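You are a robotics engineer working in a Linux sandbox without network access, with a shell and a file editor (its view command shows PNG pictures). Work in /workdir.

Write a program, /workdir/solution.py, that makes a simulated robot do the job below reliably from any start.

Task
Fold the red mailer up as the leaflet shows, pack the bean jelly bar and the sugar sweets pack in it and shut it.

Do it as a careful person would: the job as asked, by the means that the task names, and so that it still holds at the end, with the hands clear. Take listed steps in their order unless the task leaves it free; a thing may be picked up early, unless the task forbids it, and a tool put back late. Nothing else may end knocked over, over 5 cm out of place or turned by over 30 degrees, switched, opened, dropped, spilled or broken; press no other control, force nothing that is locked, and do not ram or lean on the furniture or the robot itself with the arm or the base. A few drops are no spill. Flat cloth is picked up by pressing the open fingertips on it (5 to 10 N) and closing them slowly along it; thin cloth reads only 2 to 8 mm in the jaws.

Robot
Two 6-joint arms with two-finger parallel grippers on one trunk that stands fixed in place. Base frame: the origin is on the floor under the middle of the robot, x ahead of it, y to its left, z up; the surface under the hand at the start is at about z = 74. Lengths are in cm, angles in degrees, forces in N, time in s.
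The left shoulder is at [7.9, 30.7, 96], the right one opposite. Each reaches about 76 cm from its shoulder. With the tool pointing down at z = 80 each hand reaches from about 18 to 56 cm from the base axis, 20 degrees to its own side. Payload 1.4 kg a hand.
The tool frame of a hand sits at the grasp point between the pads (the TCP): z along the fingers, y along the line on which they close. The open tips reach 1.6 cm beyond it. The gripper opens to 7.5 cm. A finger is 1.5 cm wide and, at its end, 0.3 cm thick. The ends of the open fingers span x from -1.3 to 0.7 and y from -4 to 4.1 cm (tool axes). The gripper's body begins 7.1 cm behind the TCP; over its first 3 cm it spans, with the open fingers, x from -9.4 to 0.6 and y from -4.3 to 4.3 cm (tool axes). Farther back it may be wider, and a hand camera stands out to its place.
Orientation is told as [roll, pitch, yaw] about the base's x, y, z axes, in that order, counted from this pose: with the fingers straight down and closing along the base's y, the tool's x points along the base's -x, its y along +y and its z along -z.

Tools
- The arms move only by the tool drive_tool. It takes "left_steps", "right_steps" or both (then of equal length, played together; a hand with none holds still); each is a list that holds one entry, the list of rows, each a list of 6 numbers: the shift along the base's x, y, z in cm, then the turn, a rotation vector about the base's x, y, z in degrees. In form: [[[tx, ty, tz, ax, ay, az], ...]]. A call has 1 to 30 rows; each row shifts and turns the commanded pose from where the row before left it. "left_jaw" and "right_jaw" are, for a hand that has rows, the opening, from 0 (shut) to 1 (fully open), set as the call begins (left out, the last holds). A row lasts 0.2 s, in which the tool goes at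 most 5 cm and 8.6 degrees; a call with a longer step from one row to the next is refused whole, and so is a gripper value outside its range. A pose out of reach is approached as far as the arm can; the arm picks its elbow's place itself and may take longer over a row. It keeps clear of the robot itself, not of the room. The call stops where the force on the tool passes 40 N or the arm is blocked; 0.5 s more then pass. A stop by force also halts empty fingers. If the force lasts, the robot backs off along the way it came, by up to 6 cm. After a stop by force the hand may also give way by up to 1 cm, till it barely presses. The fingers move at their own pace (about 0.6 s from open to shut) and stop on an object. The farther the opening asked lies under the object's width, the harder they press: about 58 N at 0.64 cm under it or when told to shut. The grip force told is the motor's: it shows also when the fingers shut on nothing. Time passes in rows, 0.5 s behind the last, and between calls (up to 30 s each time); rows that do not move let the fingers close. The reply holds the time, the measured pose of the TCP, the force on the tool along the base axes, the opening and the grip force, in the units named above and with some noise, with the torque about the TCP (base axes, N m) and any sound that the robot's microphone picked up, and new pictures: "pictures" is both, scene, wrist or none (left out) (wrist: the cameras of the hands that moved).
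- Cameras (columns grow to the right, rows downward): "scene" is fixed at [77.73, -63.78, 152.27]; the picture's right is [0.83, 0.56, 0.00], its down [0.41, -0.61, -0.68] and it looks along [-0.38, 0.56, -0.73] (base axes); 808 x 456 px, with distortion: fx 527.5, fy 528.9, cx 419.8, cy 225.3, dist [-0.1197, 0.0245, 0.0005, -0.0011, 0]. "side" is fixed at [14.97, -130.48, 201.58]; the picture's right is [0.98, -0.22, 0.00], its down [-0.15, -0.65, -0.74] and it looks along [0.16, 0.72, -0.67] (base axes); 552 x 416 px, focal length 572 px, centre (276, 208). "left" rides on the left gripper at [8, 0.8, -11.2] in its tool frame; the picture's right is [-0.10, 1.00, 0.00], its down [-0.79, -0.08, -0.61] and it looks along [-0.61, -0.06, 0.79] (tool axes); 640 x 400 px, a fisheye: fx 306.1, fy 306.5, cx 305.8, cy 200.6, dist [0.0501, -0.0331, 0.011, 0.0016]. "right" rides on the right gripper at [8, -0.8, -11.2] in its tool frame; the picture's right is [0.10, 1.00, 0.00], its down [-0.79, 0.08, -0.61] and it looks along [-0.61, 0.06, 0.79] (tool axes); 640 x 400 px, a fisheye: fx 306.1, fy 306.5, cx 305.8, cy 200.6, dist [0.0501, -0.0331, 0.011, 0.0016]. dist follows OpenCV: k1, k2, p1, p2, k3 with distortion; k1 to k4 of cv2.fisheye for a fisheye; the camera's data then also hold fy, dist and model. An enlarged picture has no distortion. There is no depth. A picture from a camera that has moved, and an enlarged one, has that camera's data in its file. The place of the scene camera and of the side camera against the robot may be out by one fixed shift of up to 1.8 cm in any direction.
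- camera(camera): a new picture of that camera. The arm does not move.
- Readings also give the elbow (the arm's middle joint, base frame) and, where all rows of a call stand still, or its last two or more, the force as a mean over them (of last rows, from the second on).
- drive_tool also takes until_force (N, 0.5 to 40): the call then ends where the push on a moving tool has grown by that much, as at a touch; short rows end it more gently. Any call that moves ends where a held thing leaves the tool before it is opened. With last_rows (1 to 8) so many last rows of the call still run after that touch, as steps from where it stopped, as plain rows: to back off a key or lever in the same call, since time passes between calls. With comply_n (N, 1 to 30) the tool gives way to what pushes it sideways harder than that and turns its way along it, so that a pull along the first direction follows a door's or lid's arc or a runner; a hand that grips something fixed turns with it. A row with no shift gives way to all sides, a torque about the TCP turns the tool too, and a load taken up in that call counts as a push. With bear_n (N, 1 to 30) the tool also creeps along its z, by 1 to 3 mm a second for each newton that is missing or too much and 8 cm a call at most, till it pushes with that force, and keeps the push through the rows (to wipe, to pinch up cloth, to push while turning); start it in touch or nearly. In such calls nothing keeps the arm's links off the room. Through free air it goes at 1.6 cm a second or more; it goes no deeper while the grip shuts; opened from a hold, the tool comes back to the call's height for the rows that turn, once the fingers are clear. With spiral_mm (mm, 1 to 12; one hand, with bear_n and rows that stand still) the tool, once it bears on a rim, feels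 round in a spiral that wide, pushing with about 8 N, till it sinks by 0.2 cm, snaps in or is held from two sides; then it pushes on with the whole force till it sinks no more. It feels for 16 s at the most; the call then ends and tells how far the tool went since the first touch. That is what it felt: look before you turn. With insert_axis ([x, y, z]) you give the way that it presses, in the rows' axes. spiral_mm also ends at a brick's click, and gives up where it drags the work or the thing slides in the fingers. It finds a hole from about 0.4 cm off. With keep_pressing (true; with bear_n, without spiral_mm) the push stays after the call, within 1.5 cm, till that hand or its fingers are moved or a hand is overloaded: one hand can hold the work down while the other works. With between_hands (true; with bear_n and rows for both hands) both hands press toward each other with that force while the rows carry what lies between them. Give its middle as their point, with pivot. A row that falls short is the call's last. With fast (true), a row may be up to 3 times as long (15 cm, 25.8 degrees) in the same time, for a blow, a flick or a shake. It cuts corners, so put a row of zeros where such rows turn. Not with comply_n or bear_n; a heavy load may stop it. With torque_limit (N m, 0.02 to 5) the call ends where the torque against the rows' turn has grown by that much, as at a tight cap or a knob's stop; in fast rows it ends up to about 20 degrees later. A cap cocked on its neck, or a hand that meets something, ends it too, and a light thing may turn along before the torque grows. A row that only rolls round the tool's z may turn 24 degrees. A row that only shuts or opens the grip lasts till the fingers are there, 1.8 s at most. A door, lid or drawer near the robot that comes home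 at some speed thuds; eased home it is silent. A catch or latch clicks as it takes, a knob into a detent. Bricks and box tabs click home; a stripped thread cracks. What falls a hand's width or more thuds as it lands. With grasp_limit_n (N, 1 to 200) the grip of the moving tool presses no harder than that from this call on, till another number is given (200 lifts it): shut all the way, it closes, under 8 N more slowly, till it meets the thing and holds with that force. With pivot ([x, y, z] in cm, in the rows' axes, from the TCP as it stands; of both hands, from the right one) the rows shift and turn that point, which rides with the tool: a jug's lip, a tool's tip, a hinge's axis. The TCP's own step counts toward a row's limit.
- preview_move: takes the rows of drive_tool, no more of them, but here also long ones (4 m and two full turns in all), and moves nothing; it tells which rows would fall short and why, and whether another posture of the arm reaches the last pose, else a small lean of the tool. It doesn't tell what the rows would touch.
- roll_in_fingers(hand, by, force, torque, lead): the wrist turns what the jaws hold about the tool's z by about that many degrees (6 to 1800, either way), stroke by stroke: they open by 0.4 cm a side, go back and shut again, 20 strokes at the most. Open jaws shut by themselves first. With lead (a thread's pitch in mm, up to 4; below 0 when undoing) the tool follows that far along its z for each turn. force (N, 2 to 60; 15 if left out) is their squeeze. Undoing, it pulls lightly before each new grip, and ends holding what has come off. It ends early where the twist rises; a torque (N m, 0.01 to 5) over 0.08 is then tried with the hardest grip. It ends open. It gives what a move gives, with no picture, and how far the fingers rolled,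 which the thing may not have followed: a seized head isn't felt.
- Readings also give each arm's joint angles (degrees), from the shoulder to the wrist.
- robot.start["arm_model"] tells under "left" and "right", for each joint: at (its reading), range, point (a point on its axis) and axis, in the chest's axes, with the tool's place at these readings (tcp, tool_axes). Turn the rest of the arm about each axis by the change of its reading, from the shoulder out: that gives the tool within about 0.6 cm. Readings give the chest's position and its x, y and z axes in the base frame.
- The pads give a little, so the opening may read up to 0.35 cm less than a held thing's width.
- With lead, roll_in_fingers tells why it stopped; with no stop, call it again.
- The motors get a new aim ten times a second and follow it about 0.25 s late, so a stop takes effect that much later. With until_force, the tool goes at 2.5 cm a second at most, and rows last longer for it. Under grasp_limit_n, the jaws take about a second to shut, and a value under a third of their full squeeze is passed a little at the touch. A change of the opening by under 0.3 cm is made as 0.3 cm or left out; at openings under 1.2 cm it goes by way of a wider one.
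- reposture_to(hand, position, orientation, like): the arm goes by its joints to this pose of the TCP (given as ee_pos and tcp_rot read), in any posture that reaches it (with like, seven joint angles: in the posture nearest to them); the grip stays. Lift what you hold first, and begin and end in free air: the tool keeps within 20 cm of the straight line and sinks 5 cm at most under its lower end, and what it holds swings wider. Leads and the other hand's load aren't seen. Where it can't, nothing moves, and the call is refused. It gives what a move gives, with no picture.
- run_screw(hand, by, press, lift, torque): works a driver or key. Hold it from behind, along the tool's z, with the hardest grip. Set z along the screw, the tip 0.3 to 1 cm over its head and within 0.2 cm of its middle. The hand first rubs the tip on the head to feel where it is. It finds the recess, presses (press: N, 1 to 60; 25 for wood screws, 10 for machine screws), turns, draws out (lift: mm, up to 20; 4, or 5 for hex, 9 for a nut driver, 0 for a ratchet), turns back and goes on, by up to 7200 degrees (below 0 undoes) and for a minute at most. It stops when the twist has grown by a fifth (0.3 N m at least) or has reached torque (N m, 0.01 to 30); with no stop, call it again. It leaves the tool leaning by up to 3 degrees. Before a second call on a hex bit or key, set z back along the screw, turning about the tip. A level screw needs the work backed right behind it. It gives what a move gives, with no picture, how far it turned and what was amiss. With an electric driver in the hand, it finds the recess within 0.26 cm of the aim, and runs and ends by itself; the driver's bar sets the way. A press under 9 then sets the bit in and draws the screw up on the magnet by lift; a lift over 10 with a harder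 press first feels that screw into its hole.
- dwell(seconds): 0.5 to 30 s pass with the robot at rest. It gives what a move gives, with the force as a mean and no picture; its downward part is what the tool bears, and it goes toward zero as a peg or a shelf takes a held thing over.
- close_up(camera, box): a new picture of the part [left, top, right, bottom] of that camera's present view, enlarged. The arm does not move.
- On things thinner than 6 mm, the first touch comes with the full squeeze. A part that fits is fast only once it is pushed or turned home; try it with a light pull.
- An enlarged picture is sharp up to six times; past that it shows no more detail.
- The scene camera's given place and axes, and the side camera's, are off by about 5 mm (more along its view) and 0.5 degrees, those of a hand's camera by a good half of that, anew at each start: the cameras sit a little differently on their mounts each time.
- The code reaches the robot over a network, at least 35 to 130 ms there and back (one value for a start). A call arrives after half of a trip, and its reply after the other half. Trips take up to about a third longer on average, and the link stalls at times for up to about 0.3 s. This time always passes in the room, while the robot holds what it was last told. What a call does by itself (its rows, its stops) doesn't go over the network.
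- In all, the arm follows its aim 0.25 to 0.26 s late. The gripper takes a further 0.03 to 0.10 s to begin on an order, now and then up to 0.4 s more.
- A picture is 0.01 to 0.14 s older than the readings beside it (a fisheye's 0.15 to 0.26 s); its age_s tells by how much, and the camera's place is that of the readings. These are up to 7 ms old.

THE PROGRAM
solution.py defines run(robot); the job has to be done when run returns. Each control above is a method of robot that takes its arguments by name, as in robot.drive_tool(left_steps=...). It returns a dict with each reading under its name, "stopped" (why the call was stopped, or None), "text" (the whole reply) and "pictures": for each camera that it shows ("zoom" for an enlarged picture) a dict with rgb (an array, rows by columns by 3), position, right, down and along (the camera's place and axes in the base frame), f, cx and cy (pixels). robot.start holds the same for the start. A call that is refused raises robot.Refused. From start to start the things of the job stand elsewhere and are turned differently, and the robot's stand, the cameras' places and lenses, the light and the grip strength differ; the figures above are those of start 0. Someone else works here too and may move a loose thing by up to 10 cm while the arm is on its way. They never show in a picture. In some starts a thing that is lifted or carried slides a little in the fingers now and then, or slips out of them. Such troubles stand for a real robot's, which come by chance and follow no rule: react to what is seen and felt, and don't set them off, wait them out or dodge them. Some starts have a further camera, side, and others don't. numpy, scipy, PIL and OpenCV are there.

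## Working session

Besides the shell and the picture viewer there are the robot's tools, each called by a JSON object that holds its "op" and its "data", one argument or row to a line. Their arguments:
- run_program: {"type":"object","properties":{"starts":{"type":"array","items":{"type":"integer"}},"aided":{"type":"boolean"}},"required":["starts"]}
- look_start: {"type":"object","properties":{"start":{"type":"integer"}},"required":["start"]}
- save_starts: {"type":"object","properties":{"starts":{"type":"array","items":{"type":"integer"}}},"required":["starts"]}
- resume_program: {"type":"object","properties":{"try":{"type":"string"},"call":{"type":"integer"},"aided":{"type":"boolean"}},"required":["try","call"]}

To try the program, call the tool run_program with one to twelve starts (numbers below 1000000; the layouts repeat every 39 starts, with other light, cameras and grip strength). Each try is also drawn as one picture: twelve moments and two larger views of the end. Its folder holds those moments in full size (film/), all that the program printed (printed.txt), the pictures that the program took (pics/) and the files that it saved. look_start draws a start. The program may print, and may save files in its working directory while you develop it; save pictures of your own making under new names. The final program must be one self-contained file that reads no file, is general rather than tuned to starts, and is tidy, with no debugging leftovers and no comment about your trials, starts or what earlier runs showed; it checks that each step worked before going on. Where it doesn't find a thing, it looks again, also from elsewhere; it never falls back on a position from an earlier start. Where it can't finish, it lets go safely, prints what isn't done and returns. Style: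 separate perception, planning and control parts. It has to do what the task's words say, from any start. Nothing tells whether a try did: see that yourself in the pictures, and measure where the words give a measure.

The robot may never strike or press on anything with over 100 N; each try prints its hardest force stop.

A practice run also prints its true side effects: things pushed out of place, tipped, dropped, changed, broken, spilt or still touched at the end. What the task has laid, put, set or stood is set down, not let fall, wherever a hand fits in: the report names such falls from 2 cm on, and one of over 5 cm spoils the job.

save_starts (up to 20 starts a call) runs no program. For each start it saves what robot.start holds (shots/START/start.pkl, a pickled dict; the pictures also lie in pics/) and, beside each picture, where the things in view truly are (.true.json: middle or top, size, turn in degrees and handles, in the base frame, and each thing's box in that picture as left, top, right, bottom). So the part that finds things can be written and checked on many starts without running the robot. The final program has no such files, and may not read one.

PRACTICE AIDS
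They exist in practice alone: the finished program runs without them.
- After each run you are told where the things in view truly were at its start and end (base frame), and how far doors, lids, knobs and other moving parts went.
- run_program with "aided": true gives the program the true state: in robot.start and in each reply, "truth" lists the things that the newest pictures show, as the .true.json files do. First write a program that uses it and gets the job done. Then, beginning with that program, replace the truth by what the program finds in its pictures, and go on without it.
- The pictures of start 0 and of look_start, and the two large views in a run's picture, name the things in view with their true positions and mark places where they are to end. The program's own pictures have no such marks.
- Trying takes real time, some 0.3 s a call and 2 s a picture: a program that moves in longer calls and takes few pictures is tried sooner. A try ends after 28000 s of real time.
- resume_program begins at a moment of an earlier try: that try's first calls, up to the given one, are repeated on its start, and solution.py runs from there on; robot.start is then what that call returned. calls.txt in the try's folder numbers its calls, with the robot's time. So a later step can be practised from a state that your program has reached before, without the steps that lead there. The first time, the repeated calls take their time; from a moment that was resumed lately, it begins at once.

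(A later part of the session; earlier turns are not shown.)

```bash
cd /workdir; cat dev/x14.py; cat dev/c_model.py; cat dev/chk.py; cat dev/d_shape.py
```

```text
Z = dict(local=(0, 0, 5), size=45)
def back_fold(d, cx=35):
    h, est = d.hands, d.est; s = 'right'
    d.drag(flat_pose(cx, -11, 74, -55)); d.park(*SIDES)
    M = est.pose
    d.press('left', hold_on_back_wall(M, 'left')); d.rep('held'); M = est.pose
    flap = floor_flap(M, s)
    def predict(a): est.pose = lid_down_pose(M, a); est.angles['back'] = a
    for squeeze in (6.5, 8):
        route = flap.friction_lift(squeeze)
        d.approach(s, route[0], 7.5)
        h.move({s: route[:3]}, step=.5, hold=1)
        h.move({s: route[3:]}, step=.6, hold=1)
        h.move({s: [flap.goal(26, 8, 0, 4, 0), flap.goal(16, 8, 0, short=2)]}, step=1, hold=1); predict(7); d.rep('free')
        if est.angles['back'] > 3: break
        h.move({s: route[0].shifted([0, 0, 8])}, step=1)
    else: return False
    route = flap.scoop(est.angles['back'], 120)
    h.move({s: route[0]}, step=1.5); h.move({s: route[1:]}, step=1.0, hold=2)
    def steep(a, share, load=1.):
        n = vec(0, sind(a), cosd(a)); radial = vec(0, -cosd(a), sind(a)); F = 2.5 * load * (n - share * radial)
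        return flap.goal(a, 42, 1.8, F[1], F[2])
    h.move({s: steep(120, 1)}, hold=2); predict(120); d.rep('120')
    g = Goal(h.aim('left')); h.move({'left': [g, g.shifted([0, 0, .6])]}, step=1, hold=1)
    d.leave('left', M[:3, :3] @ vec(-5, 5, 2))
    h.move({s: [steep(a, np.tan(np.radians(165 - a))) for a in (128, 136, 144, 150)]}, step=1.2, hold=4); predict(140); d.rep('deep')
    for _ in range(3): d.robot.dwell(seconds=30)
    d.rep('deep')
    h.move({s: [steep(a, min(1, np.tan(np.radians(165 - a))), strain(a, 92)) for a in np.arange(140, 75, -10)]}, step=1.5, hold=1); predict(90)
    d.leave(s, M[:3, :3] @ vec(0, -2, 5)); d.rep('free'); d.save('up'); return True
def front_fold(d):
    h, est = d.hands, d.est; s = 'right'
    a0 = describe(est.pose)[4]; M = lid_down_pose(est.pose, -a0); M = flat_pose(M[0, 3], M[1, 3], 74, heading(M[:3, 0])); log('floor', a0, describe(M))
    G = front_grip(est.frames(), s)
    d.approach(s, G, 4.5, [G.drawn_back(5), G]); h.grip(s, 0, 58)
    N = flat_pose(36, 0, 74, -145); K = flat_pose(39, 0, 74, -90); M = frame(None, vec(-2, 0, 0)) @ M
    route = [front_swing(frame(None, .4 * EZ) @ M, s, a, 0, False) for a in (80, 66, 52)] + [front_swing(M, s, 52 * (1 - u), 80 * u + 10) for u in (.1, .25, .5, .75, 1)]
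    route += [front_swing(blend(M, N, u), s, 0, 90) for u in (.25, .5, .75, 1)]
    h.move({s: route}, step=1.3, hold=1); est.pose = N; est.angles['front'] = 90; est.angles['back'] = 61
    h.move({s: [front_swing(N, s, -1, a) for a in (105, 120, 132, 143)]}, step=1.2, hold=3); est.angles['front'] = 138; d.rep('deep')
    for _ in range(4): d.robot.dwell(seconds=30)
    d.rep('deep')
    route = [front_swing(N, s, 0, a).giving(-3.3 * strain(a, 85) * EZ) for a in (125, 110, 95, 90)] + [front_swing(blend(N, K, u), s, 0, 90).giving(-.5 * EZ) for u in (.25, .5, .75, 1)] + [front_swing(K, s, 0, 88, False)]
    h.move({s: route}, step=1.5, hold=2); est.pose = K; est.angles['front'] = 85
    h.grip(s, 3); h.move({s: Goal(h.aim(s)).drawn_back(5)}, step=2); d.park(s); d.rep('walls'); d.save('walls')
def ears(d, s):
    for wall in ('front', 'back'):
        d.watch = (wall, wall + '_ear' + TAG[s]); d.rep('before')
        if wall == 'back' and d.est.angles['back'] < 68: nudge(d, s)
        d.fold(EAR_PUSH[wall], s, 148)
def edge_angle(est, s, hinge):
    edge = apply(panel_frames(np.eye(4), seen_from(s, est.angles))['innerR'], (INNER_END, 0, 0)); return heading([edge[0] - hinge, edge[2]])
def crease_roll(d, s):
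    h, est = d.hands, d.est; T = TAG[s]; d.watch = ('outer' + T, 'rim' + T, 'inner' + T); M = est.pose
    flap = side_flap(M, s)
    for squeeze in (8, 9):
        route = flap.friction_lift(squeeze)
        d.approach(s, route[0], 7.5)
        h.move({s: route[:3]}, step=.5, hold=1)
        h.move({s: route[3:]}, step=.6, hold=1); d.rep('lifted'); log('    ', d.where(s, route[-1].point, M))
        h.move({s: [flap.goal(26, 8, 0, 4, 0), flap.goal(16, 8, 0, short=2)]}, step=1, hold=1); est.angles['rim' + T] = 22; d.rep('free')
        rest = edge_angle(est, s, RIM_X)
        if rest > 12: break
        h.move({s: route[0].shifted([0, 0, 8])}, step=1)
    else: return False
    route = turn_over(M, s, rest); flap = inner_flap(M, s)
    h.move({s: route[0]}, step=1.5)
    for part in (route[1:6], route[6:9], route[9:13], route[13:]):
        h.move({s: part}, step=1.0, hold=2); d.rep('turn')
    h.move({s: [flap.pushed(a, 45, 2.6, 6 * strain(a, 95), 0) for a in (160, 140, 120, 100, 85)] + [flap.goal(85, 45, 2.6).drawn_back(3)]}, step=1.5); d.rep('free')
    return True
def lift_roll(d, s):
    h, est = d.hands, d.est; T = TAG[s]; M = est.pose; flap = outer_flap(M, s)
    route = flap.friction_lift(6.5, 48, 25)
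    h.move({s: [route[0].shifted(4 * EZ).drawn_back(1), route[0].shifted(.7 * EZ)]}, step=2, hold=1); h.settle(s)
    h.move({s: route[:3]}, step=.5, hold=1); h.move({s: route[3:]}, step=.6, hold=1); d.rep('lifted'); log('    ', d.where(s, route[-1].point, M))
    h.move({s: [flap.goal(34, 25, 0, 3, 0), flap.goal(22, 25, 0, short=2)]}, step=1, hold=1); d.rep('free')
def nudge(d, s, wall='back'):
    h, est = d.hands, d.est; M = est.pose; A = dict(est.angles); a0 = A[wall]; d.watch = (wall,); P = NUDGE[wall]; top = {'back': 86, 'front': 91}[wall]
    G = P.goal(M, s, A, a0 - {'back': 5, 'front': 12}[wall]); d.approach(s, G, 0.0, [G.drawn_back(5), G])
    h.move({s: [P.goal(M, s, A, a, u) for a, u in zip(np.linspace(a0, top, 4), (.2, .5, .7, .8))]}, step=1.2, hold=1); est.angles[wall] = top; d.rep('nudged')
    G = P.goal(M, s, A, 70); h.move({s: [G, G.drawn_back(5)]}, step=1.5); est.angles[wall] = 82; d.rep('free')
def roll(d, s):
    h, est = d.hands, d.est; T = TAG[s]; M = est.pose; a0 = est.angles['outer' + T]; d.watch = ('outer' + T, 'rim' + T, 'inner' + T)
    r0, i0 = est.angles['rim' + T], est.angles['inner' + T]; out = Stage(M, s).axes[:, 0]
    def say(tag, G): d.rep(tag, **Z); log('    ', h.gap(s), d.where(s, G.point, M), apply(inverse(M), apply(G.pose, G.point)), h.clicks)
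    G = roll_over(M, s, a0 - 7, r0, i0, 4.3, 45, gap=7.5)[0]; d.approach(s, G, 7.5, [G.drawn_back(4), G])
    route = [roll_over(M, s, a, r0 + b, i0 + b / 3, 4.3, l, (-f, 0, 0), 7.5)[0] for a, b, l, f in ((a0, 0, 45, .5), (60, 4, 45, 1), (75, 6, 45, 1.2), (85, 8, 40, 1.2))]
    h.move({s: route}, step=.8, hold=1); say('raised', route[-1])
    G = roll_over(M, s, 86, r0 + 8, i0 + 3, 2.0, 30, (-1.3, 0, -1.5), 7.5)[0]; h.move({s: G}, step=.8, hold=1); say('slid', G)
    d.save('slid' + T); dx = e = 0
    for rim, inner, lean, fx, fz, gap in ((45, 12, 15, -1.5, -4.5, 7.5), (65, 14, 5, -1, -5.5, 7.5), (85, 15, 0, -1, -7, 5.5), (95, 20, 0, -1, -7, 3.5), (95, 40, 0, -1, -5, None), (92, 60, 0, -1, -4, None), (90, 78, 0, -1, -3, None), (90, 90, 0, -1, -3, None)):
        G, gap = roll_over(M, s, 90, rim, inner, 2.0, lean, (fx, 0, fz - e), gap)
        G = Goal(frame(None, dx * out) @ G.pose, G.force, G.point)
        h.move({s: G}, jaws={s: gap}, step=.8, hold=1, grasp_limit_n=30); say(f'roll {rim} {inner} {gap:.1f} e={e:.1f} dx={dx:.2f}', G)
        off = apply(h.pose(s), G.point) - apply(G.pose, G.point)
        if gap > 3: dx += .6 * out @ off
        e = np.clip(e + 3 * off[2], -3, 6)
        if rim > 80 and est.angles['rim' + T] + est.angles['inner' + T] < rim + inner - 45: return
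    d.save('closed' + T)
    h.grip(s, 0, 30); say('hard', G)
    h.grip(s, 1.4); G = roll_over(M, s, 90, 90, 90, 4.0, 0, (-1, 0, -3), 1.3, -3)[0]; h.move({s: G}, step=.6, hold=1); say('deeper', G)
    h.grip(s, 0, 58); say('hard', G); d.save('squeezed' + T)
    h.move({s: Goal(G.pose)}, jaws={s: 3}); say('open', G); h.move({s: Goal(h.aim(s)).drawn_back(7)}, step=1.5); d.park(s); d.rep('free', **Z); d.save('side' + T)
def run(robot):
    d = Dev(robot, '/workdir/runs/038_start0/upright.pkl'); roll(d, 'right')


# ----------------------------------------------------------------------------
# The mailer. Its frame: origin under the middle of the floor panel, x to its
# right, y to its back (the lid), z up. Outlines are those of the flat blank.
# ----------------------------------------------------------------------------
CARD = 0.25
HALF_WIDTH, HALF_DEPTH, WALL = 10.83, 6.65, 6.31
EAR_X, RIM_X, INNER_X, INNER_END = 10.5, 17.13, 17.81, 23.9
LID_Y, TUCK_Y, TUCK_END, WING_X = 12.96, 25.9, 31.7, 9.7


class Panel:
    def __init__(self, name, parent, point, axis, outline):
        self.name, self.parent = name, parent
        self.point = vec(point[0], point[1], CARD / 2)
        self.axis = vec(axis[0], axis[1], 0.0)
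        outline = np.array(outline, float)
        following = np.roll(outline, -1, 0)
        if np.sum(outline[:, 0] * following[:, 1] - outline[:, 1] * following[:, 0]) < 0:
            outline = outline[::-1]
        self.outline = outline


def build_panels():
    def both(half):
        return half + [(-x, y) for x, y in half[::-1]]

    front = [(EAR_X, -HALF_DEPTH), (EAR_X, -LID_Y), (1.05, -LID_Y), (0.95, -12.4), (0.5, -11.98)]
    tuck = [(9.2, TUCK_Y), (9.2, 29.8), (9.0, 30.55), (8.5, 31.15), (7.85, 31.55), (7.1, TUCK_END)]
    panels = [
        Panel("floor", None, (0, 0), (1, 0), both([(HALF_WIDTH, -HALF_DEPTH), (HALF_WIDTH, HALF_DEPTH)])),
        Panel("front", "floor", (0, -HALF_DEPTH), (-1, 0), both(front)),
        Panel("back", "floor", (0, HALF_DEPTH), (1, 0), both([(EAR_X, HALF_DEPTH), (EAR_X, LID_Y)])),
        Panel("lid", "back", (0, LID_Y), (1, 0), both([(WING_X, LID_Y), (WING_X, TUCK_Y)])),
        Panel("tuck", "lid", (0, TUCK_Y), (1, 0), both(tuck)),
    ]
    ear = [(EAR_X, 6.95), (16.3, 6.95), (16.65, 7.4), (16.65, 11.15), (14.2, 12.5), (EAR_X, 12.75)]
    wing = [(WING_X, 13.15), (11.3, 13.8), (12.45, 14.75), (13.45, 15.95), (14.6, 17.85), (15.05, 18.9),
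            (15.05, 23.45), (WING_X, 25.35)]

    def strip(x0, y0, x1, y1):
        return [(x0, -y0), (x1, -y1), (x1, y1), (x0, y0)]

    for s, tag in ((1, "R"), (-1, "L")):
        for name, parent, hinge, outline in (
                ("front_ear", "front", EAR_X, [(x, -y) for x, y in ear]),
                ("back_ear", "back", EAR_X, ear),
                ("outer", "floor", HALF_WIDTH, strip(HALF_WIDTH, 6.75, RIM_X, 6.75)),
                ("rim", "outer" + tag, RIM_X, strip(RIM_X, 6.35, INNER_X, 6.33)),
                ("inner", "rim" + tag, INNER_X, strip(INNER_X, 6.33, INNER_END, 6.05)),
                ("wing", "lid", WING_X, wing)):
            panels.append(Panel(name + tag, parent, (s * hinge, 0), (0, -s), [(s * x, y) for x, y in outline]))
    return {panel.name: panel for panel in panels}


PANELS = build_panels()
HINGES = [name for name in PANELS if name != "floor"]


def panel_frames(pose, angles):
    """For each panel, the motion that takes its points of the flat blank to where they are now."""
    frames = {"floor": pose}
    for name in HINGES:
        panel = PANELS[name]
        frames[name] = frames[panel.parent] @ turn_about(panel.point, panel.axis * angles.get(name, 0.0))
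    return frames
exec(open('/workdir/dev/lib.py').read())
for _f in ['f_plan','g_hands']: exec(compile(open(f'/workdir/dev/{_f}.py').read(),_f,'exec'))
from scipy.optimize import minimize
NF=len(FINGER_BALLS)
def mpose(x,y,h): return flat_pose(x,y,74,h-90)
def measure(tools,frames,touch={},grip={}):
    """tools: side->(pose,gap); touch: side->panels that tips may touch; grip: side->panels between the fingers"""
    out={};B={}
    for s,(T,g) in tools.items():
        b=B[s]=robot_balls(s,T,g);k=s[0]
        out[k+'slack']=(backward(s,T)[1]/8,'')
        out[k+'trunk']=(trunk_gap(b)-1.5,'')
        tips=np.zeros(len(b),bool);tips[[0,1,2,NF,NF+1,NF+2]]=True
        fing=np.zeros(len(b),bool);fing[:2*NF]=True
        depth=np.ones(len(b));depth[:2*NF]=np.tile(np.clip((1.6-FINGER_BALLS[:,2])/8,.3,1),2)
        out[k+'table']=(np.min(((b[:,2]-b[:,3]-74)/depth)[~tips]),'')
        best=(99,'')
        for n in PANELS:
            use=~fing if n in grip.get(s,()) else ~tips if n in touch.get(s,()) else np.ones(len(b),bool)
            local=apply(inverse(frames[n]),b[use,:3])
            d=(np.hypot(np.maximum(beyond_panel(n,local),0),local[:,2]-CARD/2)-b[use,3]-CARD/2)/depth[use]
            if d.min()<best[0]: best=(d.min(),f'{n}:{np.flatnonzero(use)[d.argmin()]}')
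        out[k+'card']=best
    if len(B)==2: out['hands']=(ball_gap(B['left'],B['right'])/2,'')
    return out
def worst(ms):
    return {k:min(((m[k][0],m[k][1],i) for i,m in enumerate(ms) if k in m)) for k in {k for m in ms for k in m}}
def show(tag,ms):
    w=worst(ms);print(tag,' '.join(f'{k}={v[0]:.1f}'+(f'({v[1]}@{v[2]})' if v[0]<2 else '') for k,v in sorted(w.items()) if v[0]<6))
def score(ms):
    v=np.array([x[0] for m in ms for x in m.values()]);return -np.log(np.sum(np.exp(-2.5*np.minimum(v,8))))/2.5
def opt(f,x0,scale,n=300):
    x0=np.array(x0,float);scale=np.array(scale,float)
    r=minimize(lambda u:-score(f(x0+u*scale))+.01*u@u,np.zeros(len(x0)),method='Nelder-Mead',options=dict(maxfev=n,initial_simplex=np.vstack([np.zeros(len(x0)),np.eye(len(x0))])))
    x=x0+r.x*scale;print('opt',x,round(-r.fun,2));return x
def rolled(along,roll): return vec(sind(roll),-cosd(roll),0)


# ----------------------------------------------------------------------------
# Shapes for keeping clear: the arms as balls (x, y, z, radius), the card as flat panels
# ----------------------------------------------------------------------------
FINGER_BALLS = np.array([
    [0.0, 0.15, 1.1, 0.55], [-0.1, 0.25, 0.0, 0.65], [-1.3, 0.25, -0.2, 0.6], [-0.1, 0.45, -1.5, 0.7],
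    [-1.4, 0.45, -1.6, 0.7], [-2.7, 0.45, -1.7, 0.7], [-0.3, 0.7, -3.2, 0.9], [-2.2, 0.7, -3.3, 0.9],
    [-4.0, 0.7, -3.4, 0.9], [-0.6, 1.1, -5.2, 1.2], [-3.0, 1.1, -5.2, 1.2], [-5.5, 1.1, -5.2, 1.2],
    [-8.2, 1.1, -6.2, 1.2]])
BODY_BALLS = np.array(
    [[x, y, -8.0, 1.5] for x in (-0.8, -3.2, -5.6, -8.0) for y in (-2.9, 0.0, 2.9)]
    + [[-4.4, 0.0, z, 3.1] for z in (-11.0, -14.0, -17.0, -19.0)]
    + [[x, 0.0, -12.0, 1.4] for x in (0.0, 2.0, 4.0, 6.0)] + [[8.6, 0.0, -12.0, 2.4]])
FINGERS = slice(0, 2 * len(FINGER_BALLS))
HAND = slice(0, 2 * len(FINGER_BALLS) + len(BODY_BALLS))
BEAM = vec(-12.0, -42.0, 83.0), vec(12.5, 42.0, 89.5)
FOOTING = vec(-12.0, -45.0, 60.0), vec(16.0, 45.0, 84.0)
MAST = np.array([[0.0, 0.0, z, 3.5] for z in range(90, 135, 3)])


def robot_balls(side, tool, gap):
    """The balls of a hand and its arm: fingers, gripper, wrist, forearm, upper arm."""
    fingers = np.vstack([(FINGER_BALLS + [0, gap / 2, 0, 0]) * [1, s, 1, 1] for s in (1, -1)])
    hand = np.vstack([fingers, BODY_BALLS])
    hand[:, :3] = apply(tool, hand[:, :3])
    shoulder, elbow, knuckle, wrist = forward(side, backward(side, tool)[0])[1]
    motor = unit(np.cross(np.cross(EZ, wrist - ARM_ROOT[side]), knuckle - wrist))
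    arm = [[*(wrist + motor * d), 3.4] for d in (3.0, 6.0)] + [[*(knuckle + motor * 4.0), 4.0]]
    for a, b, count, radius in ((wrist, knuckle, 2, 3.6), (knuckle, elbow, 7, 4.2), (elbow, shoulder, 6, 4.8)):
        arm += [[*(a + (b - a) * k / count), radius] for k in range(count)]
    return np.vstack([hand, arm])


def ball_gap(a, b):
    d = np.linalg.norm(a[:, None, :3] - b[None, :, :3], axis=2)
    return float(np.min(d - a[:, None, 3] - b[None, :, 3]))


def box_gap(balls, low, high):
    outside = np.maximum(np.maximum(low - balls[:, :3], balls[:, :3] - high), 0.0)
    return float(np.min(np.linalg.norm(outside, axis=1) - balls[:, 3]))


def trunk_gap(balls):
    """Room between a hand with its wrist and the robot's own beam and mast."""
    near = balls[:HAND.stop + 6]
    return min(box_gap(near, *BEAM), box_gap(near, *FOOTING), ball_gap(near, MAST))


def panel_borders(outline):
    """Half planes (nx, ny, offset) that bound a panel."""
    hull = cv2.convexHull(outline.astype(np.float32)).reshape(-1, 2).astype(float)
    along = np.roll(hull, -1, 0) - hull
    normals = np.column_stack([along[:, 1], -along[:, 0]]) / np.linalg.norm(along, axis=1)[:, None]
    normals *= np.sign(np.sum(normals * (hull - hull.mean(0)), axis=1))[:, None]
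    return np.column_stack([normals, np.sum(normals * hull, axis=1)])


BORDERS = {name: panel_borders(panel.outline) for name, panel in PANELS.items()}


def beyond_panel(name, flat):
    """How far points of the blank's plane lie outside a panel (below 0: inside)."""
    border = BORDERS[name]
    return np.max(flat[..., :2] @ border[:, :2].T - border[:, 2], axis=-1)


def card_gap(balls, frames, names):
    least = np.inf
    for name in names:
        local = apply(inverse(frames[name]), balls[:, :3])
        d = np.hypot(np.maximum(beyond_panel(name, local), 0.0), local[:, 2] - CARD / 2)
        least = min(least, float(np.min(d - balls[:, 3])) - CARD / 2)
    return least


def cast_on_card(eye, rays, frames):
    """For each ray the number of the first panel that it meets (-1: none) and the distance."""
    first, reach = np.full(len(rays), -1), np.full(len(rays), np.inf)
    for k, name in enumerate(PANELS):
        back = inverse(frames[name])
        origin, local = apply(back, eye), rays @ back[:3, :3].T
        t = (CARD / 2 - origin[2]) / np.where(np.abs(local[:, 2]) < 1e-6, 1e-6, local[:, 2])
        hit = (t > 0) & (t < reach) & (beyond_panel(name, origin + local * t[:, None]) < 0)
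        first[hit], reach[hit] = k, t[hit]
    return first, reach


def hidden_by_robot(eye, rays, reach, balls, margin):
    """Which rays pass through an arm, the mast or the beam before they have gone their reach."""
    balls = np.vstack([balls, MAST])
    towards = balls[:, :3] - eye
    t = rays @ towards.T
    miss = np.sum(towards ** 2, axis=1) - t ** 2
    hidden = np.any((miss < (balls[:, 3] + margin) ** 2) & (t > 0) & (t < reach[:, None] + balls[:, 3]), axis=1)
    steps = np.where(np.abs(rays) < 1e-9, 1e-9, rays)
    a, b = (BEAM[0] - margin - eye) / steps, (BEAM[1] + margin - eye) / steps
    enter, leave = np.minimum(a, b).max(1), np.maximum(a, b).min(1)
    return hidden | ((enter < leave) & (enter > 0) & (enter < reach))
```

```bash
cd /workdir; cat dev/x11.py; cat dev/x12.py; cat tmp/p9.py; ls start0 start0/pics
```

```text
Z = dict(local=(0, 0, 5), size=45)
def back_fold(d, cx=35):
    h, est = d.hands, d.est; s = 'right'
    d.drag(flat_pose(cx, -11, 74, -55)); d.park(*SIDES)
    M = est.pose
    d.press('left', hold_on_back_wall(M, 'left')); d.rep('held'); M = est.pose
    flap = floor_flap(M, s)
    def predict(a): est.pose = lid_down_pose(M, a); est.angles['back'] = a
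    for squeeze in (6.5, 8):
        route = flap.friction_lift(squeeze)
        d.approach(s, route[0], 7.5)
        h.move({s: route[:3]}, step=.5, hold=1)
        h.move({s: route[3:]}, step=.6, hold=1)
        h.move({s: [flap.goal(26, 8, 0, 4, 0), flap.goal(16, 8, 0, short=2)]}, step=1, hold=1); predict(7); d.rep('free')
        if est.angles['back'] > 3: break
        h.move({s: route[0].shifted([0, 0, 8])}, step=1)
    else: return False
    route = flap.scoop(est.angles['back'], 120)
    h.move({s: route[0]}, step=1.5); h.move({s: route[1:]}, step=1.0, hold=2)
    def steep(a, share, load=1.):
        n = vec(0, sind(a), cosd(a)); radial = vec(0, -cosd(a), sind(a)); F = 2.5 * load * (n - share * radial)
        return flap.goal(a, 42, 1.8, F[1], F[2])
    h.move({s: steep(120, 1)}, hold=2); predict(120); d.rep('120')
    g = Goal(h.aim('left')); h.move({'left': [g, g.shifted([0, 0, .6])]}, step=1, hold=1)
    d.leave('left', M[:3, :3] @ vec(-5, 5, 2))
    h.move({s: [steep(a, np.tan(np.radians(165 - a))) for a in (128, 136, 144, 150)]}, step=1.2, hold=4); predict(140); d.rep('deep')
    for _ in range(3): d.robot.dwell(seconds=30)
    d.rep('deep')
    h.move({s: [steep(a, min(1, np.tan(np.radians(165 - a))), strain(a, 92)) for a in np.arange(140, 75, -10)]}, step=1.5, hold=1); predict(90)
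    d.leave(s, M[:3, :3] @ vec(0, -2, 5)); d.rep('free'); d.save('up'); return True
def front_fold(d):
    h, est = d.hands, d.est; s = 'right'
    a0 = describe(est.pose)[4]; M = lid_down_pose(est.pose, -a0); M = flat_pose(M[0, 3], M[1, 3], 74, heading(M[:3, 0])); log('floor', a0, describe(M))
    G = front_grip(est.frames(), s)
    d.approach(s, G, 4.5, [G.drawn_back(5), G]); h.grip(s, 0, 58)
    N = flat_pose(36, 0, 74, -145); K = flat_pose(39, 0, 74, -90); M = frame(None, vec(-2, 0, 0)) @ M
    route = [front_swing(frame(None, .4 * EZ) @ M, s, a, 0, False) for a in (80, 66, 52)] + [front_swing(M, s, 52 * (1 - u), 80 * u + 10) for u in (.1, .25, .5, .75, 1)]
    route += [front_swing(blend(M, N, u), s, 0, 90) for u in (.25, .5, .75, 1)]
    h.move({s: route}, step=1.3, hold=1); est.pose = N; est.angles['front'] = 90; est.angles['back'] = 61
    h.move({s: [front_swing(N, s, -1, a) for a in (105, 120, 132, 143)]}, step=1.2, hold=3); est.angles['front'] = 138; d.rep('deep')
    for _ in range(4): d.robot.dwell(seconds=30)
    d.rep('deep')
    route = [front_swing(N, s, 0, a).giving(-3.3 * strain(a, 85) * EZ) for a in (125, 110, 95, 90)] + [front_swing(blend(N, K, u), s, 0, 90).giving(-.5 * EZ) for u in (.25, .5, .75, 1)] + [front_swing(K, s, 0, 88, False)]
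    h.move({s: route}, step=1.5, hold=2); est.pose = K; est.angles['front'] = 85
    h.grip(s, 3); h.move({s: Goal(h.aim(s)).drawn_back(5)}, step=2); d.park(s); d.rep('walls'); d.save('walls')
def ears(d, s):
    for wall in ('front', 'back'):
        d.watch = (wall, wall + '_ear' + TAG[s]); d.rep('before')
        if wall == 'back' and d.est.angles['back'] < 68: nudge(d, s)
        d.fold(EAR_PUSH[wall], s, 148)
def edge_angle(est, s, hinge):
    edge = apply(panel_frames(np.eye(4), seen_from(s, est.angles))['innerR'], (INNER_END, 0, 0)); return heading([edge[0] - hinge, edge[2]])
def side_up(d, s):
    h, est = d.hands, d.est; T = TAG[s]; d.watch = ('outer' + T, 'rim' + T, 'inner' + T); M = est.pose
    flap = side_flap(M, s)
    for squeeze in (7, 8):
        route = flap.friction_lift(squeeze, 30)
        d.approach(s, route[0], 7.5)
        h.move({s: route[:3]}, step=.5, hold=1)
        h.move({s: route[3:]}, step=.6, hold=1); d.rep('lifted'); log('    ', d.where(s, route[-1].point, M))
        h.move({s: [flap.goal(22, 8, 0, 3, 0), flap.goal(14, 8, 0, short=2)]}, step=1, hold=1); est.angles['rim' + T] = 15; d.rep('free')
        rest = edge_angle(est, s, HALF_WIDTH)
        if rest > 4: break
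        h.move({s: route[0].shifted([0, 0, 8])}, step=1)
    else: return False
    route = flap.scoop(rest, 85)
    h.move({s: route[0]}, step=1.5); h.move({s: route[1:]}, step=1.0, hold=2); d.rep('scooped')
    h.move({s: [flap.goal(a, 45, 1.8) for a in (70, 55, 45, 35)] + [flap.goal(35, 45, 1.8).drawn_back(6)]}, step=1.5); est.angles['outer' + T] = 38; d.rep('free')
    return True
def draw_up(d, s, wall, keep=False):
    h, est = d.hands, d.est; M = est.pose; name = wall + '_ear' + TAG[s]; a0, e0 = est.angles[wall], est.angles[name]; d.watch = (wall, name)
    G = ear_grip(M, s, wall, a0, e0); d.approach(s, G, 3.0, [G.drawn_back(5), G]); h.grip(s, 0, 30); log('gap', h.gap(s))
    way = M[:3, 1] * (1 if wall == 'front' else -1)
    route = [ear_grip(M, s, wall, a0 + (92 - a0) * u, e0 + (90 - e0) * u).giving(1.5 * u * (way - .7 * EZ)) for u in (.3, .6, 1)]
    h.move({s: route + [route[-1].giving(way - 14 * EZ)] * keep}, step=.6, hold=2); d.rep('drawn', **Z); log('    ', d.where(s, vec(-.3, 0, .6), M))
    if keep: return
    G = ear_grip(M, s, wall, 87, 86); h.move({s: G}, step=.6); h.grip(s, 3); h.move({s: G.drawn_back(5)}, step=1.5); d.rep('free')
def nudge(d, s, wall='back'):
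    h, est = d.hands, d.est; M = est.pose; A = dict(est.angles); a0 = A[wall]; d.watch = (wall,); P = NUDGE[wall]; top = {'back': 86, 'front': 91}[wall]
    G = P.goal(M, s, A, a0 - {'back': 5, 'front': 12}[wall]); d.approach(s, G, 0.0, [G.drawn_back(5), G])
    h.move({s: [P.goal(M, s, A, a, u) for a, u in zip(np.linspace(a0, top, 4), (.2, .5, .7, .8))]}, step=1.2, hold=1); est.angles[wall] = top; d.rep('nudged')
    G = P.goal(M, s, A, 70); h.move({s: [G, G.drawn_back(5)]}, step=1.5); est.angles[wall] = 82; d.rep('free')
def roll(d, s):
    h, est = d.hands, d.est; T = TAG[s]; M = est.pose; a0 = est.angles['outer' + T]; d.watch = ('outer' + T, 'rim' + T, 'inner' + T)
    b0 = est.angles['rim' + T] + est.angles['inner' + T]; G = Goal(roll_over(M, s, a0 - 12, b0)[0].pose); d.approach(s, G, 7.5, [G.drawn_back(4), G])
    h.move({s: [roll_over(M, s, *a)[0] for a in ((a0, b0), (60, b0 + 4), (75, b0 + 6), (88, b0 + 10))]}, step=.8, hold=1); d.rep('raised', **Z); log('    ', d.where(s, TIP, M))
    if est.angles['outer' + T] < 82: return
    for bend in (40, 56, 72, 88, 104, 120, 135, 150, 165, 182):
        G, gap = roll_over(M, s, 90.5, bend)
        h.move({s: G}, jaws={s: gap}, step=.8, hold=1, grasp_limit_n=25); d.rep(f'roll {bend} {gap:.1f}', **Z); log('    ', h.gap(s), d.where(s, TIP, M), apply(inverse(M), apply(G.pose, TIP)))
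        if bend > 80 and est.angles['rim' + T] + est.angles['inner' + T] < bend - 35: return
    h.grip(s, 0, 58); d.rep('hard', **Z); log('    ', h.gap(s))
    d.save('squeezed' + T)
    h.grip(s, 4); h.move({s: Goal(h.aim(s)).drawn_back(7)}, step=1.5); d.park(s); d.rep('free', **Z)
def run(robot):
    d = Dev(robot, '/workdir/runs/037_start0/ears.pkl')
    side_up(d, 'right'); nudge(d, 'right', 'front'); nudge(d, 'right', 'back'); d.save('upright'); roll(d, 'right')
Z = dict(local=(0, 0, 5), size=45)
def back_fold(d, cx=35):
    h, est = d.hands, d.est; s = 'right'
    d.drag(flat_pose(cx, -11, 74, -55)); d.park(*SIDES)
    M = est.pose
    d.press('left', hold_on_back_wall(M, 'left')); d.rep('held'); M = est.pose
    flap = floor_flap(M, s)
    def predict(a): est.pose = lid_down_pose(M, a); est.angles['back'] = a
    for squeeze in (6.5, 8):
        route = flap.friction_lift(squeeze)
        d.approach(s, route[0], 7.5)
        h.move({s: route[:3]}, step=.5, hold=1)
        h.move({s: route[3:]}, step=.6, hold=1)
        h.move({s: [flap.goal(26, 8, 0, 4, 0), flap.goal(16, 8, 0, short=2)]}, step=1, hold=1); predict(7); d.rep('free')
        if est.angles['back'] > 3: break
        h.move({s: route[0].shifted([0, 0, 8])}, step=1)
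    else: return False
    route = flap.scoop(est.angles['back'], 120)
    h.move({s: route[0]}, step=1.5); h.move({s: route[1:]}, step=1.0, hold=2)
    def steep(a, share, load=1.):
        n = vec(0, sind(a), cosd(a)); radial = vec(0, -cosd(a), sind(a)); F = 2.5 * load * (n - share * radial)
        return flap.goal(a, 42, 1.8, F[1], F[2])
    h.move({s: steep(120, 1)}, hold=2); predict(120); d.rep('120')
    g = Goal(h.aim('left')); h.move({'left': [g, g.shifted([0, 0, .6])]}, step=1, hold=1)
    d.leave('left', M[:3, :3] @ vec(-5, 5, 2))
    h.move({s: [steep(a, np.tan(np.radians(165 - a))) for a in (128, 136, 144, 150)]}, step=1.2, hold=4); predict(140); d.rep('deep')
    for _ in range(3): d.robot.dwell(seconds=30)
    d.rep('deep')
    h.move({s: [steep(a, min(1, np.tan(np.radians(165 - a))), strain(a, 92)) for a in np.arange(140, 75, -10)]}, step=1.5, hold=1); predict(90)
    d.leave(s, M[:3, :3] @ vec(0, -2, 5)); d.rep('free'); d.save('up'); return True
def front_fold(d):
    h, est = d.hands, d.est; s = 'right'
    a0 = describe(est.pose)[4]; M = lid_down_pose(est.pose, -a0); M = flat_pose(M[0, 3], M[1, 3], 74, heading(M[:3, 0])); log('floor', a0, describe(M))
    G = front_grip(est.frames(), s)
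    d.approach(s, G, 4.5, [G.drawn_back(5), G]); h.grip(s, 0, 58)
    N = flat_pose(36, 0, 74, -145); K = flat_pose(39, 0, 74, -90); M = frame(None, vec(-2, 0, 0)) @ M
    route = [front_swing(frame(None, .4 * EZ) @ M, s, a, 0, False) for a in (80, 66, 52)] + [front_swing(M, s, 52 * (1 - u), 80 * u + 10) for u in (.1, .25, .5, .75, 1)]
    route += [front_swing(blend(M, N, u), s, 0, 90) for u in (.25, .5, .75, 1)]
    h.move({s: route}, step=1.3, hold=1); est.pose = N; est.angles['front'] = 90; est.angles['back'] = 61
    h.move({s: [front_swing(N, s, -1, a) for a in (105, 120, 132, 143)]}, step=1.2, hold=3); est.angles['front'] = 138; d.rep('deep')
    for _ in range(4): d.robot.dwell(seconds=30)
    d.rep('deep')
    route = [front_swing(N, s, 0, a).giving(-3.3 * strain(a, 85) * EZ) for a in (125, 110, 95, 90)] + [front_swing(blend(N, K, u), s, 0, 90).giving(-.5 * EZ) for u in (.25, .5, .75, 1)] + [front_swing(K, s, 0, 88, False)]
    h.move({s: route}, step=1.5, hold=2); est.pose = K; est.angles['front'] = 85
    h.grip(s, 3); h.move({s: Goal(h.aim(s)).drawn_back(5)}, step=2); d.park(s); d.rep('walls'); d.save('walls')
def ears(d, s):
    for wall in ('front', 'back'):
        d.watch = (wall, wall + '_ear' + TAG[s]); d.rep('before')
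        if wall == 'back' and d.est.angles['back'] < 68: nudge(d, s)
        d.fold(EAR_PUSH[wall], s, 148)
def edge_angle(est, s, hinge):
    edge = apply(panel_frames(np.eye(4), seen_from(s, est.angles))['innerR'], (INNER_END, 0, 0)); return heading([edge[0] - hinge, edge[2]])
def crease_roll(d, s):
    h, est = d.hands, d.est; T = TAG[s]; d.watch = ('outer' + T, 'rim' + T, 'inner' + T); M = est.pose
    flap = side_flap(M, s)
    for squeeze in (8, 9):
        route = flap.friction_lift(squeeze)
        d.approach(s, route[0], 7.5)
        h.move({s: route[:3]}, step=.5, hold=1)
        h.move({s: route[3:]}, step=.6, hold=1); d.rep('lifted'); log('    ', d.where(s, route[-1].point, M))
        h.move({s: [flap.goal(26, 8, 0, 4, 0), flap.goal(16, 8, 0, short=2)]}, step=1, hold=1); est.angles['rim' + T] = 22; d.rep('free')
        rest = edge_angle(est, s, RIM_X)
        if rest > 12: break
        h.move({s: route[0].shifted([0, 0, 8])}, step=1)
    else: return False
    route = turn_over(M, s, rest); flap = inner_flap(M, s)
    h.move({s: route[0]}, step=1.5)
    for part in (route[1:6], route[6:9], route[9:13], route[13:]):
        h.move({s: part}, step=1.0, hold=2); d.rep('turn')
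    h.move({s: [flap.pushed(a, 45, 2.6, 6 * strain(a, 95), 0) for a in (160, 140, 120, 100, 85)] + [flap.goal(85, 45, 2.6).drawn_back(3)]}, step=1.5); d.rep('free')
    return True
def lift_roll(d, s):
    h, est = d.hands, d.est; T = TAG[s]; M = est.pose; flap = outer_flap(M, s)
    route = flap.friction_lift(6.5, 48, 25)
    h.move({s: [route[0].shifted(4 * EZ).drawn_back(1), route[0].shifted(.7 * EZ)]}, step=2, hold=1); h.settle(s)
    h.move({s: route[:3]}, step=.5, hold=1); h.move({s: route[3:]}, step=.6, hold=1); d.rep('lifted'); log('    ', d.where(s, route[-1].point, M))
    h.move({s: [flap.goal(34, 25, 0, 3, 0), flap.goal(22, 25, 0, short=2)]}, step=1, hold=1); d.rep('free')
def nudge(d, s, wall='back'):
    h, est = d.hands, d.est; M = est.pose; A = dict(est.angles); a0 = A[wall]; d.watch = (wall,); P = NUDGE[wall]; top = {'back': 86, 'front': 91}[wall]
    G = P.goal(M, s, A, a0 - {'back': 5, 'front': 12}[wall]); d.approach(s, G, 0.0, [G.drawn_back(5), G])
    h.move({s: [P.goal(M, s, A, a, u) for a, u in zip(np.linspace(a0, top, 4), (.2, .5, .7, .8))]}, step=1.2, hold=1); est.angles[wall] = top; d.rep('nudged')
    G = P.goal(M, s, A, 70); h.move({s: [G, G.drawn_back(5)]}, step=1.5); est.angles[wall] = 82; d.rep('free')
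def roll(d, s):
    h, est = d.hands, d.est; T = TAG[s]; M = est.pose; a0 = est.angles['outer' + T]; d.watch = ('outer' + T, 'rim' + T, 'inner' + T)
    def say(tag, G): d.rep(tag, **Z); log('    ', h.gap(s), d.where(s, G.point, M), apply(inverse(M), apply(G.pose, G.point)), h.clicks)
    G = roll_up(M, s, a0)[0]; out = Stage(M, s).axes[:, 0]; G = G.shifted(1.2 * out); d.approach(s, G, 7.5, [G.drawn_back(7), G])
    def raising(a):
        F = YIELD['side'] * (.15 + .75 * strain(a, a0)) / np.interp(a, (40, 50), (6.3, 5.1)); n = max(a, 45)
        return roll_up(M, s, a, None, F * vec(-sind(n), 0, cosd(n)))[0]
    e = 0
    for part in ((a0, 35, 44), (55, 66, 73)):
        e = h.push(s, [raising(a) for a in part], 3, e)
        if e is None: return
        say(f'raised {part[-1]} {e:.1f}', raising(part[-1]))
    d.save('raised' + T)
    e = 0
    for outer, bend in ((73, 85), (73, 98), (74, 110), (76, 122), (79, 135), (83, 150), (87, 165), (89, 176), (90, 184)):
        G, gap = roll_up(M, s, outer, bend, (e - 1.5, 0, np.interp(bend, (85, 100, 180), (0, -2, -1))))
        h.move({s: G}, jaws={s: gap}, step=.8, hold=1, grasp_limit_n=30); say(f'roll {outer} {bend} {gap:.1f} {e:.1f}', G)
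        e = np.clip(e + 1.0 * out @ (apply(G.pose, G.point) - apply(h.pose(s), G.point)), -3, 3)
        if est.angles['rim' + T] + est.angles['inner' + T] < bend - 40: return
    d.save('closed' + T)
    h.grip(s, 0, 58); say('hard', G)
    h.grip(s, 2); say('open', G)
    h.move({s: Goal(G.pose)}, jaws={s: 3}); h.move({s: Goal(h.aim(s)).drawn_back(7)}, step=1.5); d.park(s); d.rep('free', **Z); d.save('side' + T)
def run(robot):
    d = Dev(robot, '/workdir/runs/041_start0/upright.pkl'); roll(d, 'right')
exec(open('/workdir/dev/chk.py').read())
M=mpose(39,-.5,0)
base=dict(front=85,back=87,lid=8,front_earR=90,front_earL=80,back_earL=78,back_earR=90)
ears=['front_earL','back_earL']
for o,up,g in ((.7,7,3.5),(.7,1,3.5),(0,0,3.),(0,0,.3)):
    F=panel_frames(M,base);G=hold_at_ears(M,'left',o).shifted(up*EZ)
    show((o,up),[measure({'left':(G.pose,g)},F,{'left':['floor','outerL']},{'left':ears})])
    G=hold_at_ears(M,'left',o).drawn_back(up)
    show((o,up),[measure({'left':(G.pose,g)},F,{'left':['floor','outerL']},{'left':ears})])
start0:
pics

start0/pics:
000_left.json
000_left.png
000_right.json
000_right.png
000_scene.json
000_scene.png
000_side.json
000_side.png
```

```bash
cd /workdir; tail -40 runs/038_start0/log.txt; ls runs/038_start0 runs/038_start0/pics | head -50; cat dev/mont.py
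```

```text
[230] lifted: [39.0, -0.5, 74.0, -0.6, 0.0] front=73.5 back=65.9 lid=8.5 front_earR=81.9 back_earR=77.0 outerR=10.9 rimR=24.2 innerR=14.6 front_earL=76.9 back_earL=75.7
     [[21.46, -1.11, 6.34], [-5.68, 0.09, -2.18]]
[232] free: [39.0, -0.5, 74.0, -0.6, 0.0] outerR=0.1 rimR=7.2 innerR=0.1
[239] lifted: [39.0, -0.5, 74.0, -0.6, 0.0] outerR=9.7 rimR=38.0 innerR=14.0
     [[20.22, -1.08, 6.24], [-4.04, 0.29, -1.63]]
[241] free: [39.0, -0.5, 74.0, -0.7, 0.0] outerR=0.0 rimR=15.7 innerR=0.7
[244] scooped: [39.0, -0.5, 74.0, -0.7, 0.0] back_earR=80.3 outerR=70.4 rimR=29.2 innerR=7.4
[246] free: [39.0, -0.5, 74.0, -0.7, 0.0] back_earR=77.0 outerR=32.7 rimR=16.5 innerR=1.4
[252] nudged: [39.0, -0.5, 74.0, -0.8, 0.0] front=92.0 front_earR=88.1 outerR=31.3
[254] free: [39.0, -0.5, 74.0, -0.8, 0.0] front=84.9 front_earR=82.0
[260] nudged: [39.0, -0.5, 74.0, -0.8, 0.0] back=86.0 outerR=27.1 wingR=3.6
[262] free: [39.0, -0.5, 74.0, -0.7, 0.0] back=82.3 wingR=1.3
SAVED upright call 263
[269] raised: [39.0, -0.5, 74.0, -0.7, 0.0] front=82.6 back=77.3 front_earR=89.4 back_earR=89.3 outerR=88.8 rimR=23.8 innerR=4.4
     [[11.62, -0.93, 8.73], [-4.51, 1.27, -3.88]]
[271] roll 40 7.5: [39.0, -0.5, 74.0, -0.7, 0.0] back_earR=92.6 outerR=90.4 rimR=32.7 innerR=9.0
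     7.45 [[10.25, -0.94, 7.96], [-4.42, 1.09, -4.18]] [10.36, -1.0, 7.7]
[273] roll 56 5.8: [39.0, -0.5, 74.0, -0.7, 0.0] front_earR=101.4 back_earR=96.4 rimR=43.3 innerR=11.9
     5.83 [[8.99, -0.95, 7.37], [-5.2, 1.02, -4.5]] [8.84, -1.0, 7.31]
[275] roll 72 6.2: [39.0, -0.5, 74.0, -0.7, 0.0] front_earR=105.2 back_earR=99.1 outerR=92.1 rimR=53.5
     6.13 [[8.59, -0.93, 6.7], [-6.93, 1.85, -8.13]] [8.51, -1.0, 6.23]
[277] roll 88 6.0: [39.0, -0.5, 74.0, -0.7, 0.0] front_earR=110.6 back_earR=102.1 rimR=62.7 innerR=19.0
     5.86 [[8.43, -0.84, 5.87], [-7.24, 2.54, -10.43]] [8.36, -1.0, 5.29]
[279] roll 104 5.5: [39.0, -0.5, 74.0, -0.7, 0.0] front_earR=106.1 back_earR=100.0 rimR=55.2 innerR=44.4
     5.48 [[8.41, -0.72, 5.18], [-6.81, 3.3, -13.3]] [8.41, -1.0, 4.43]
[281] roll 120 4.7: [39.0, -0.5, 74.0, -0.7, 0.0] back=78.7 front_earR=93.6 back_earR=94.3 rimR=46.9 innerR=77.2
     4.54 [[8.65, -0.63, 4.27], [-2.99, 1.06, -6.35]] [8.62, -1.0, 3.87]
[283] roll 135 3.9: [39.0, -0.5, 74.0, -0.7, 0.0] rimR=43.7 innerR=92.9
     3.94 [[8.87, -0.62, 3.87], [-1.78, 0.23, -2.69]] [8.96, -1.0, 3.44]
[285] roll 150 3.1: [39.0, -0.5, 74.0, -0.7, 0.0] front_earR=90.3 back_earR=91.7 outerR=90.3 rimR=42.0 innerR=103.9
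     3.19 [[9.39, -0.5, 3.62], [-2.39, 1.94, -7.77]] [9.4, -1.0, 2.74]
[287] roll 165 2.0: [39.0, -0.5, 74.0, -0.7, 0.0] back=80.2 back_earR=90.0 innerR=109.6
     2.67 [[9.71, -0.44, 3.53], [-2.3, 2.68, -9.58]] [9.92, -1.0, 2.29]
[289] roll 182 0.8: [39.0, -0.5, 74.0, -0.7, 0.0] rimR=46.8 innerR=114.5
     2.02 [[10.08, -0.39, 3.4], [-1.32, 1.31, -5.52]] [10.55, -1.0, 2.12]
[291] hard: [39.0, -0.5, 74.0, -0.7, 0.0] back=82.1 rimR=55.5 innerR=123.4
     0.81
SAVED squeezedR call 292
[299] free (unseen ['rimR', 'innerR']): [39.0, -0.5, 74.0, -0.7, 0.0] front_earR=82.0 back_earR=81.2 outerR=51.7
runs/038_start0:
calls.txt
film
film.png
log.txt
meta.pkl
pics
printed.txt
solution.py
squeezedR.pkl
upright.pkl

runs/038_start0/pics:
271_zoom.json
271_zoom.png
273_zoom.json
273_zoom.png
281_zoom.json
281_zoom.png
283_zoom.json
283_zoom.png
286_zoom.json
286_zoom.png
288_zoom.json
288_zoom.png
294_zoom.json
294_zoom.png
296_zoom.json
296_zoom.png
303_zoom.json
303_zoom.png
305_zoom.json
305_zoom.png
312_zoom.json
312_zoom.png
314_zoom.json
314_zoom.png
316_zoom.json
316_zoom.png
318_zoom.json
318_zoom.png
320_zoom.json
320_zoom.png
322_zoom.json
322_zoom.png
324_zoom.json
324_zoom.png
326_zoom.json
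326_zoom.png
328_zoom.json
import sys,glob
from PIL import Image,ImageDraw
# mont.py run pattern cols width [from to]
R=sys.argv[1]
if R=='last': R=sorted(glob.glob('/workdir/runs/*'))[-1]
fs=sorted(glob.glob(f'{R}/{sys.argv[2]}'));c=int(sys.argv[3]);w=int(sys.argv[4])
if len(sys.argv)>5: fs=fs[int(sys.argv[5]):int(sys.argv[6])]
ims=[Image.open(f).convert('RGB') for f in fs];h=max(int(i.height*w/i.width) for i in ims)
M=Image.new('RGB',(c*w,h*((len(ims)+c-1)//c)))
for k,(f,i) in enumerate(zip(fs,ims)):
    i=i.resize((w,int(i.height*w/i.width)),Image.LANCZOS);d=ImageDraw.Draw(i);n=f.split('/')[-1][:-4];d.rectangle((0,0,7*len(n)+4,13),fill='black');d.text((2,1),n,fill='yellow');M.paste(i,((k%c)*w,(k//c)*h))
M.save('/workdir/tmp/a.png')
```

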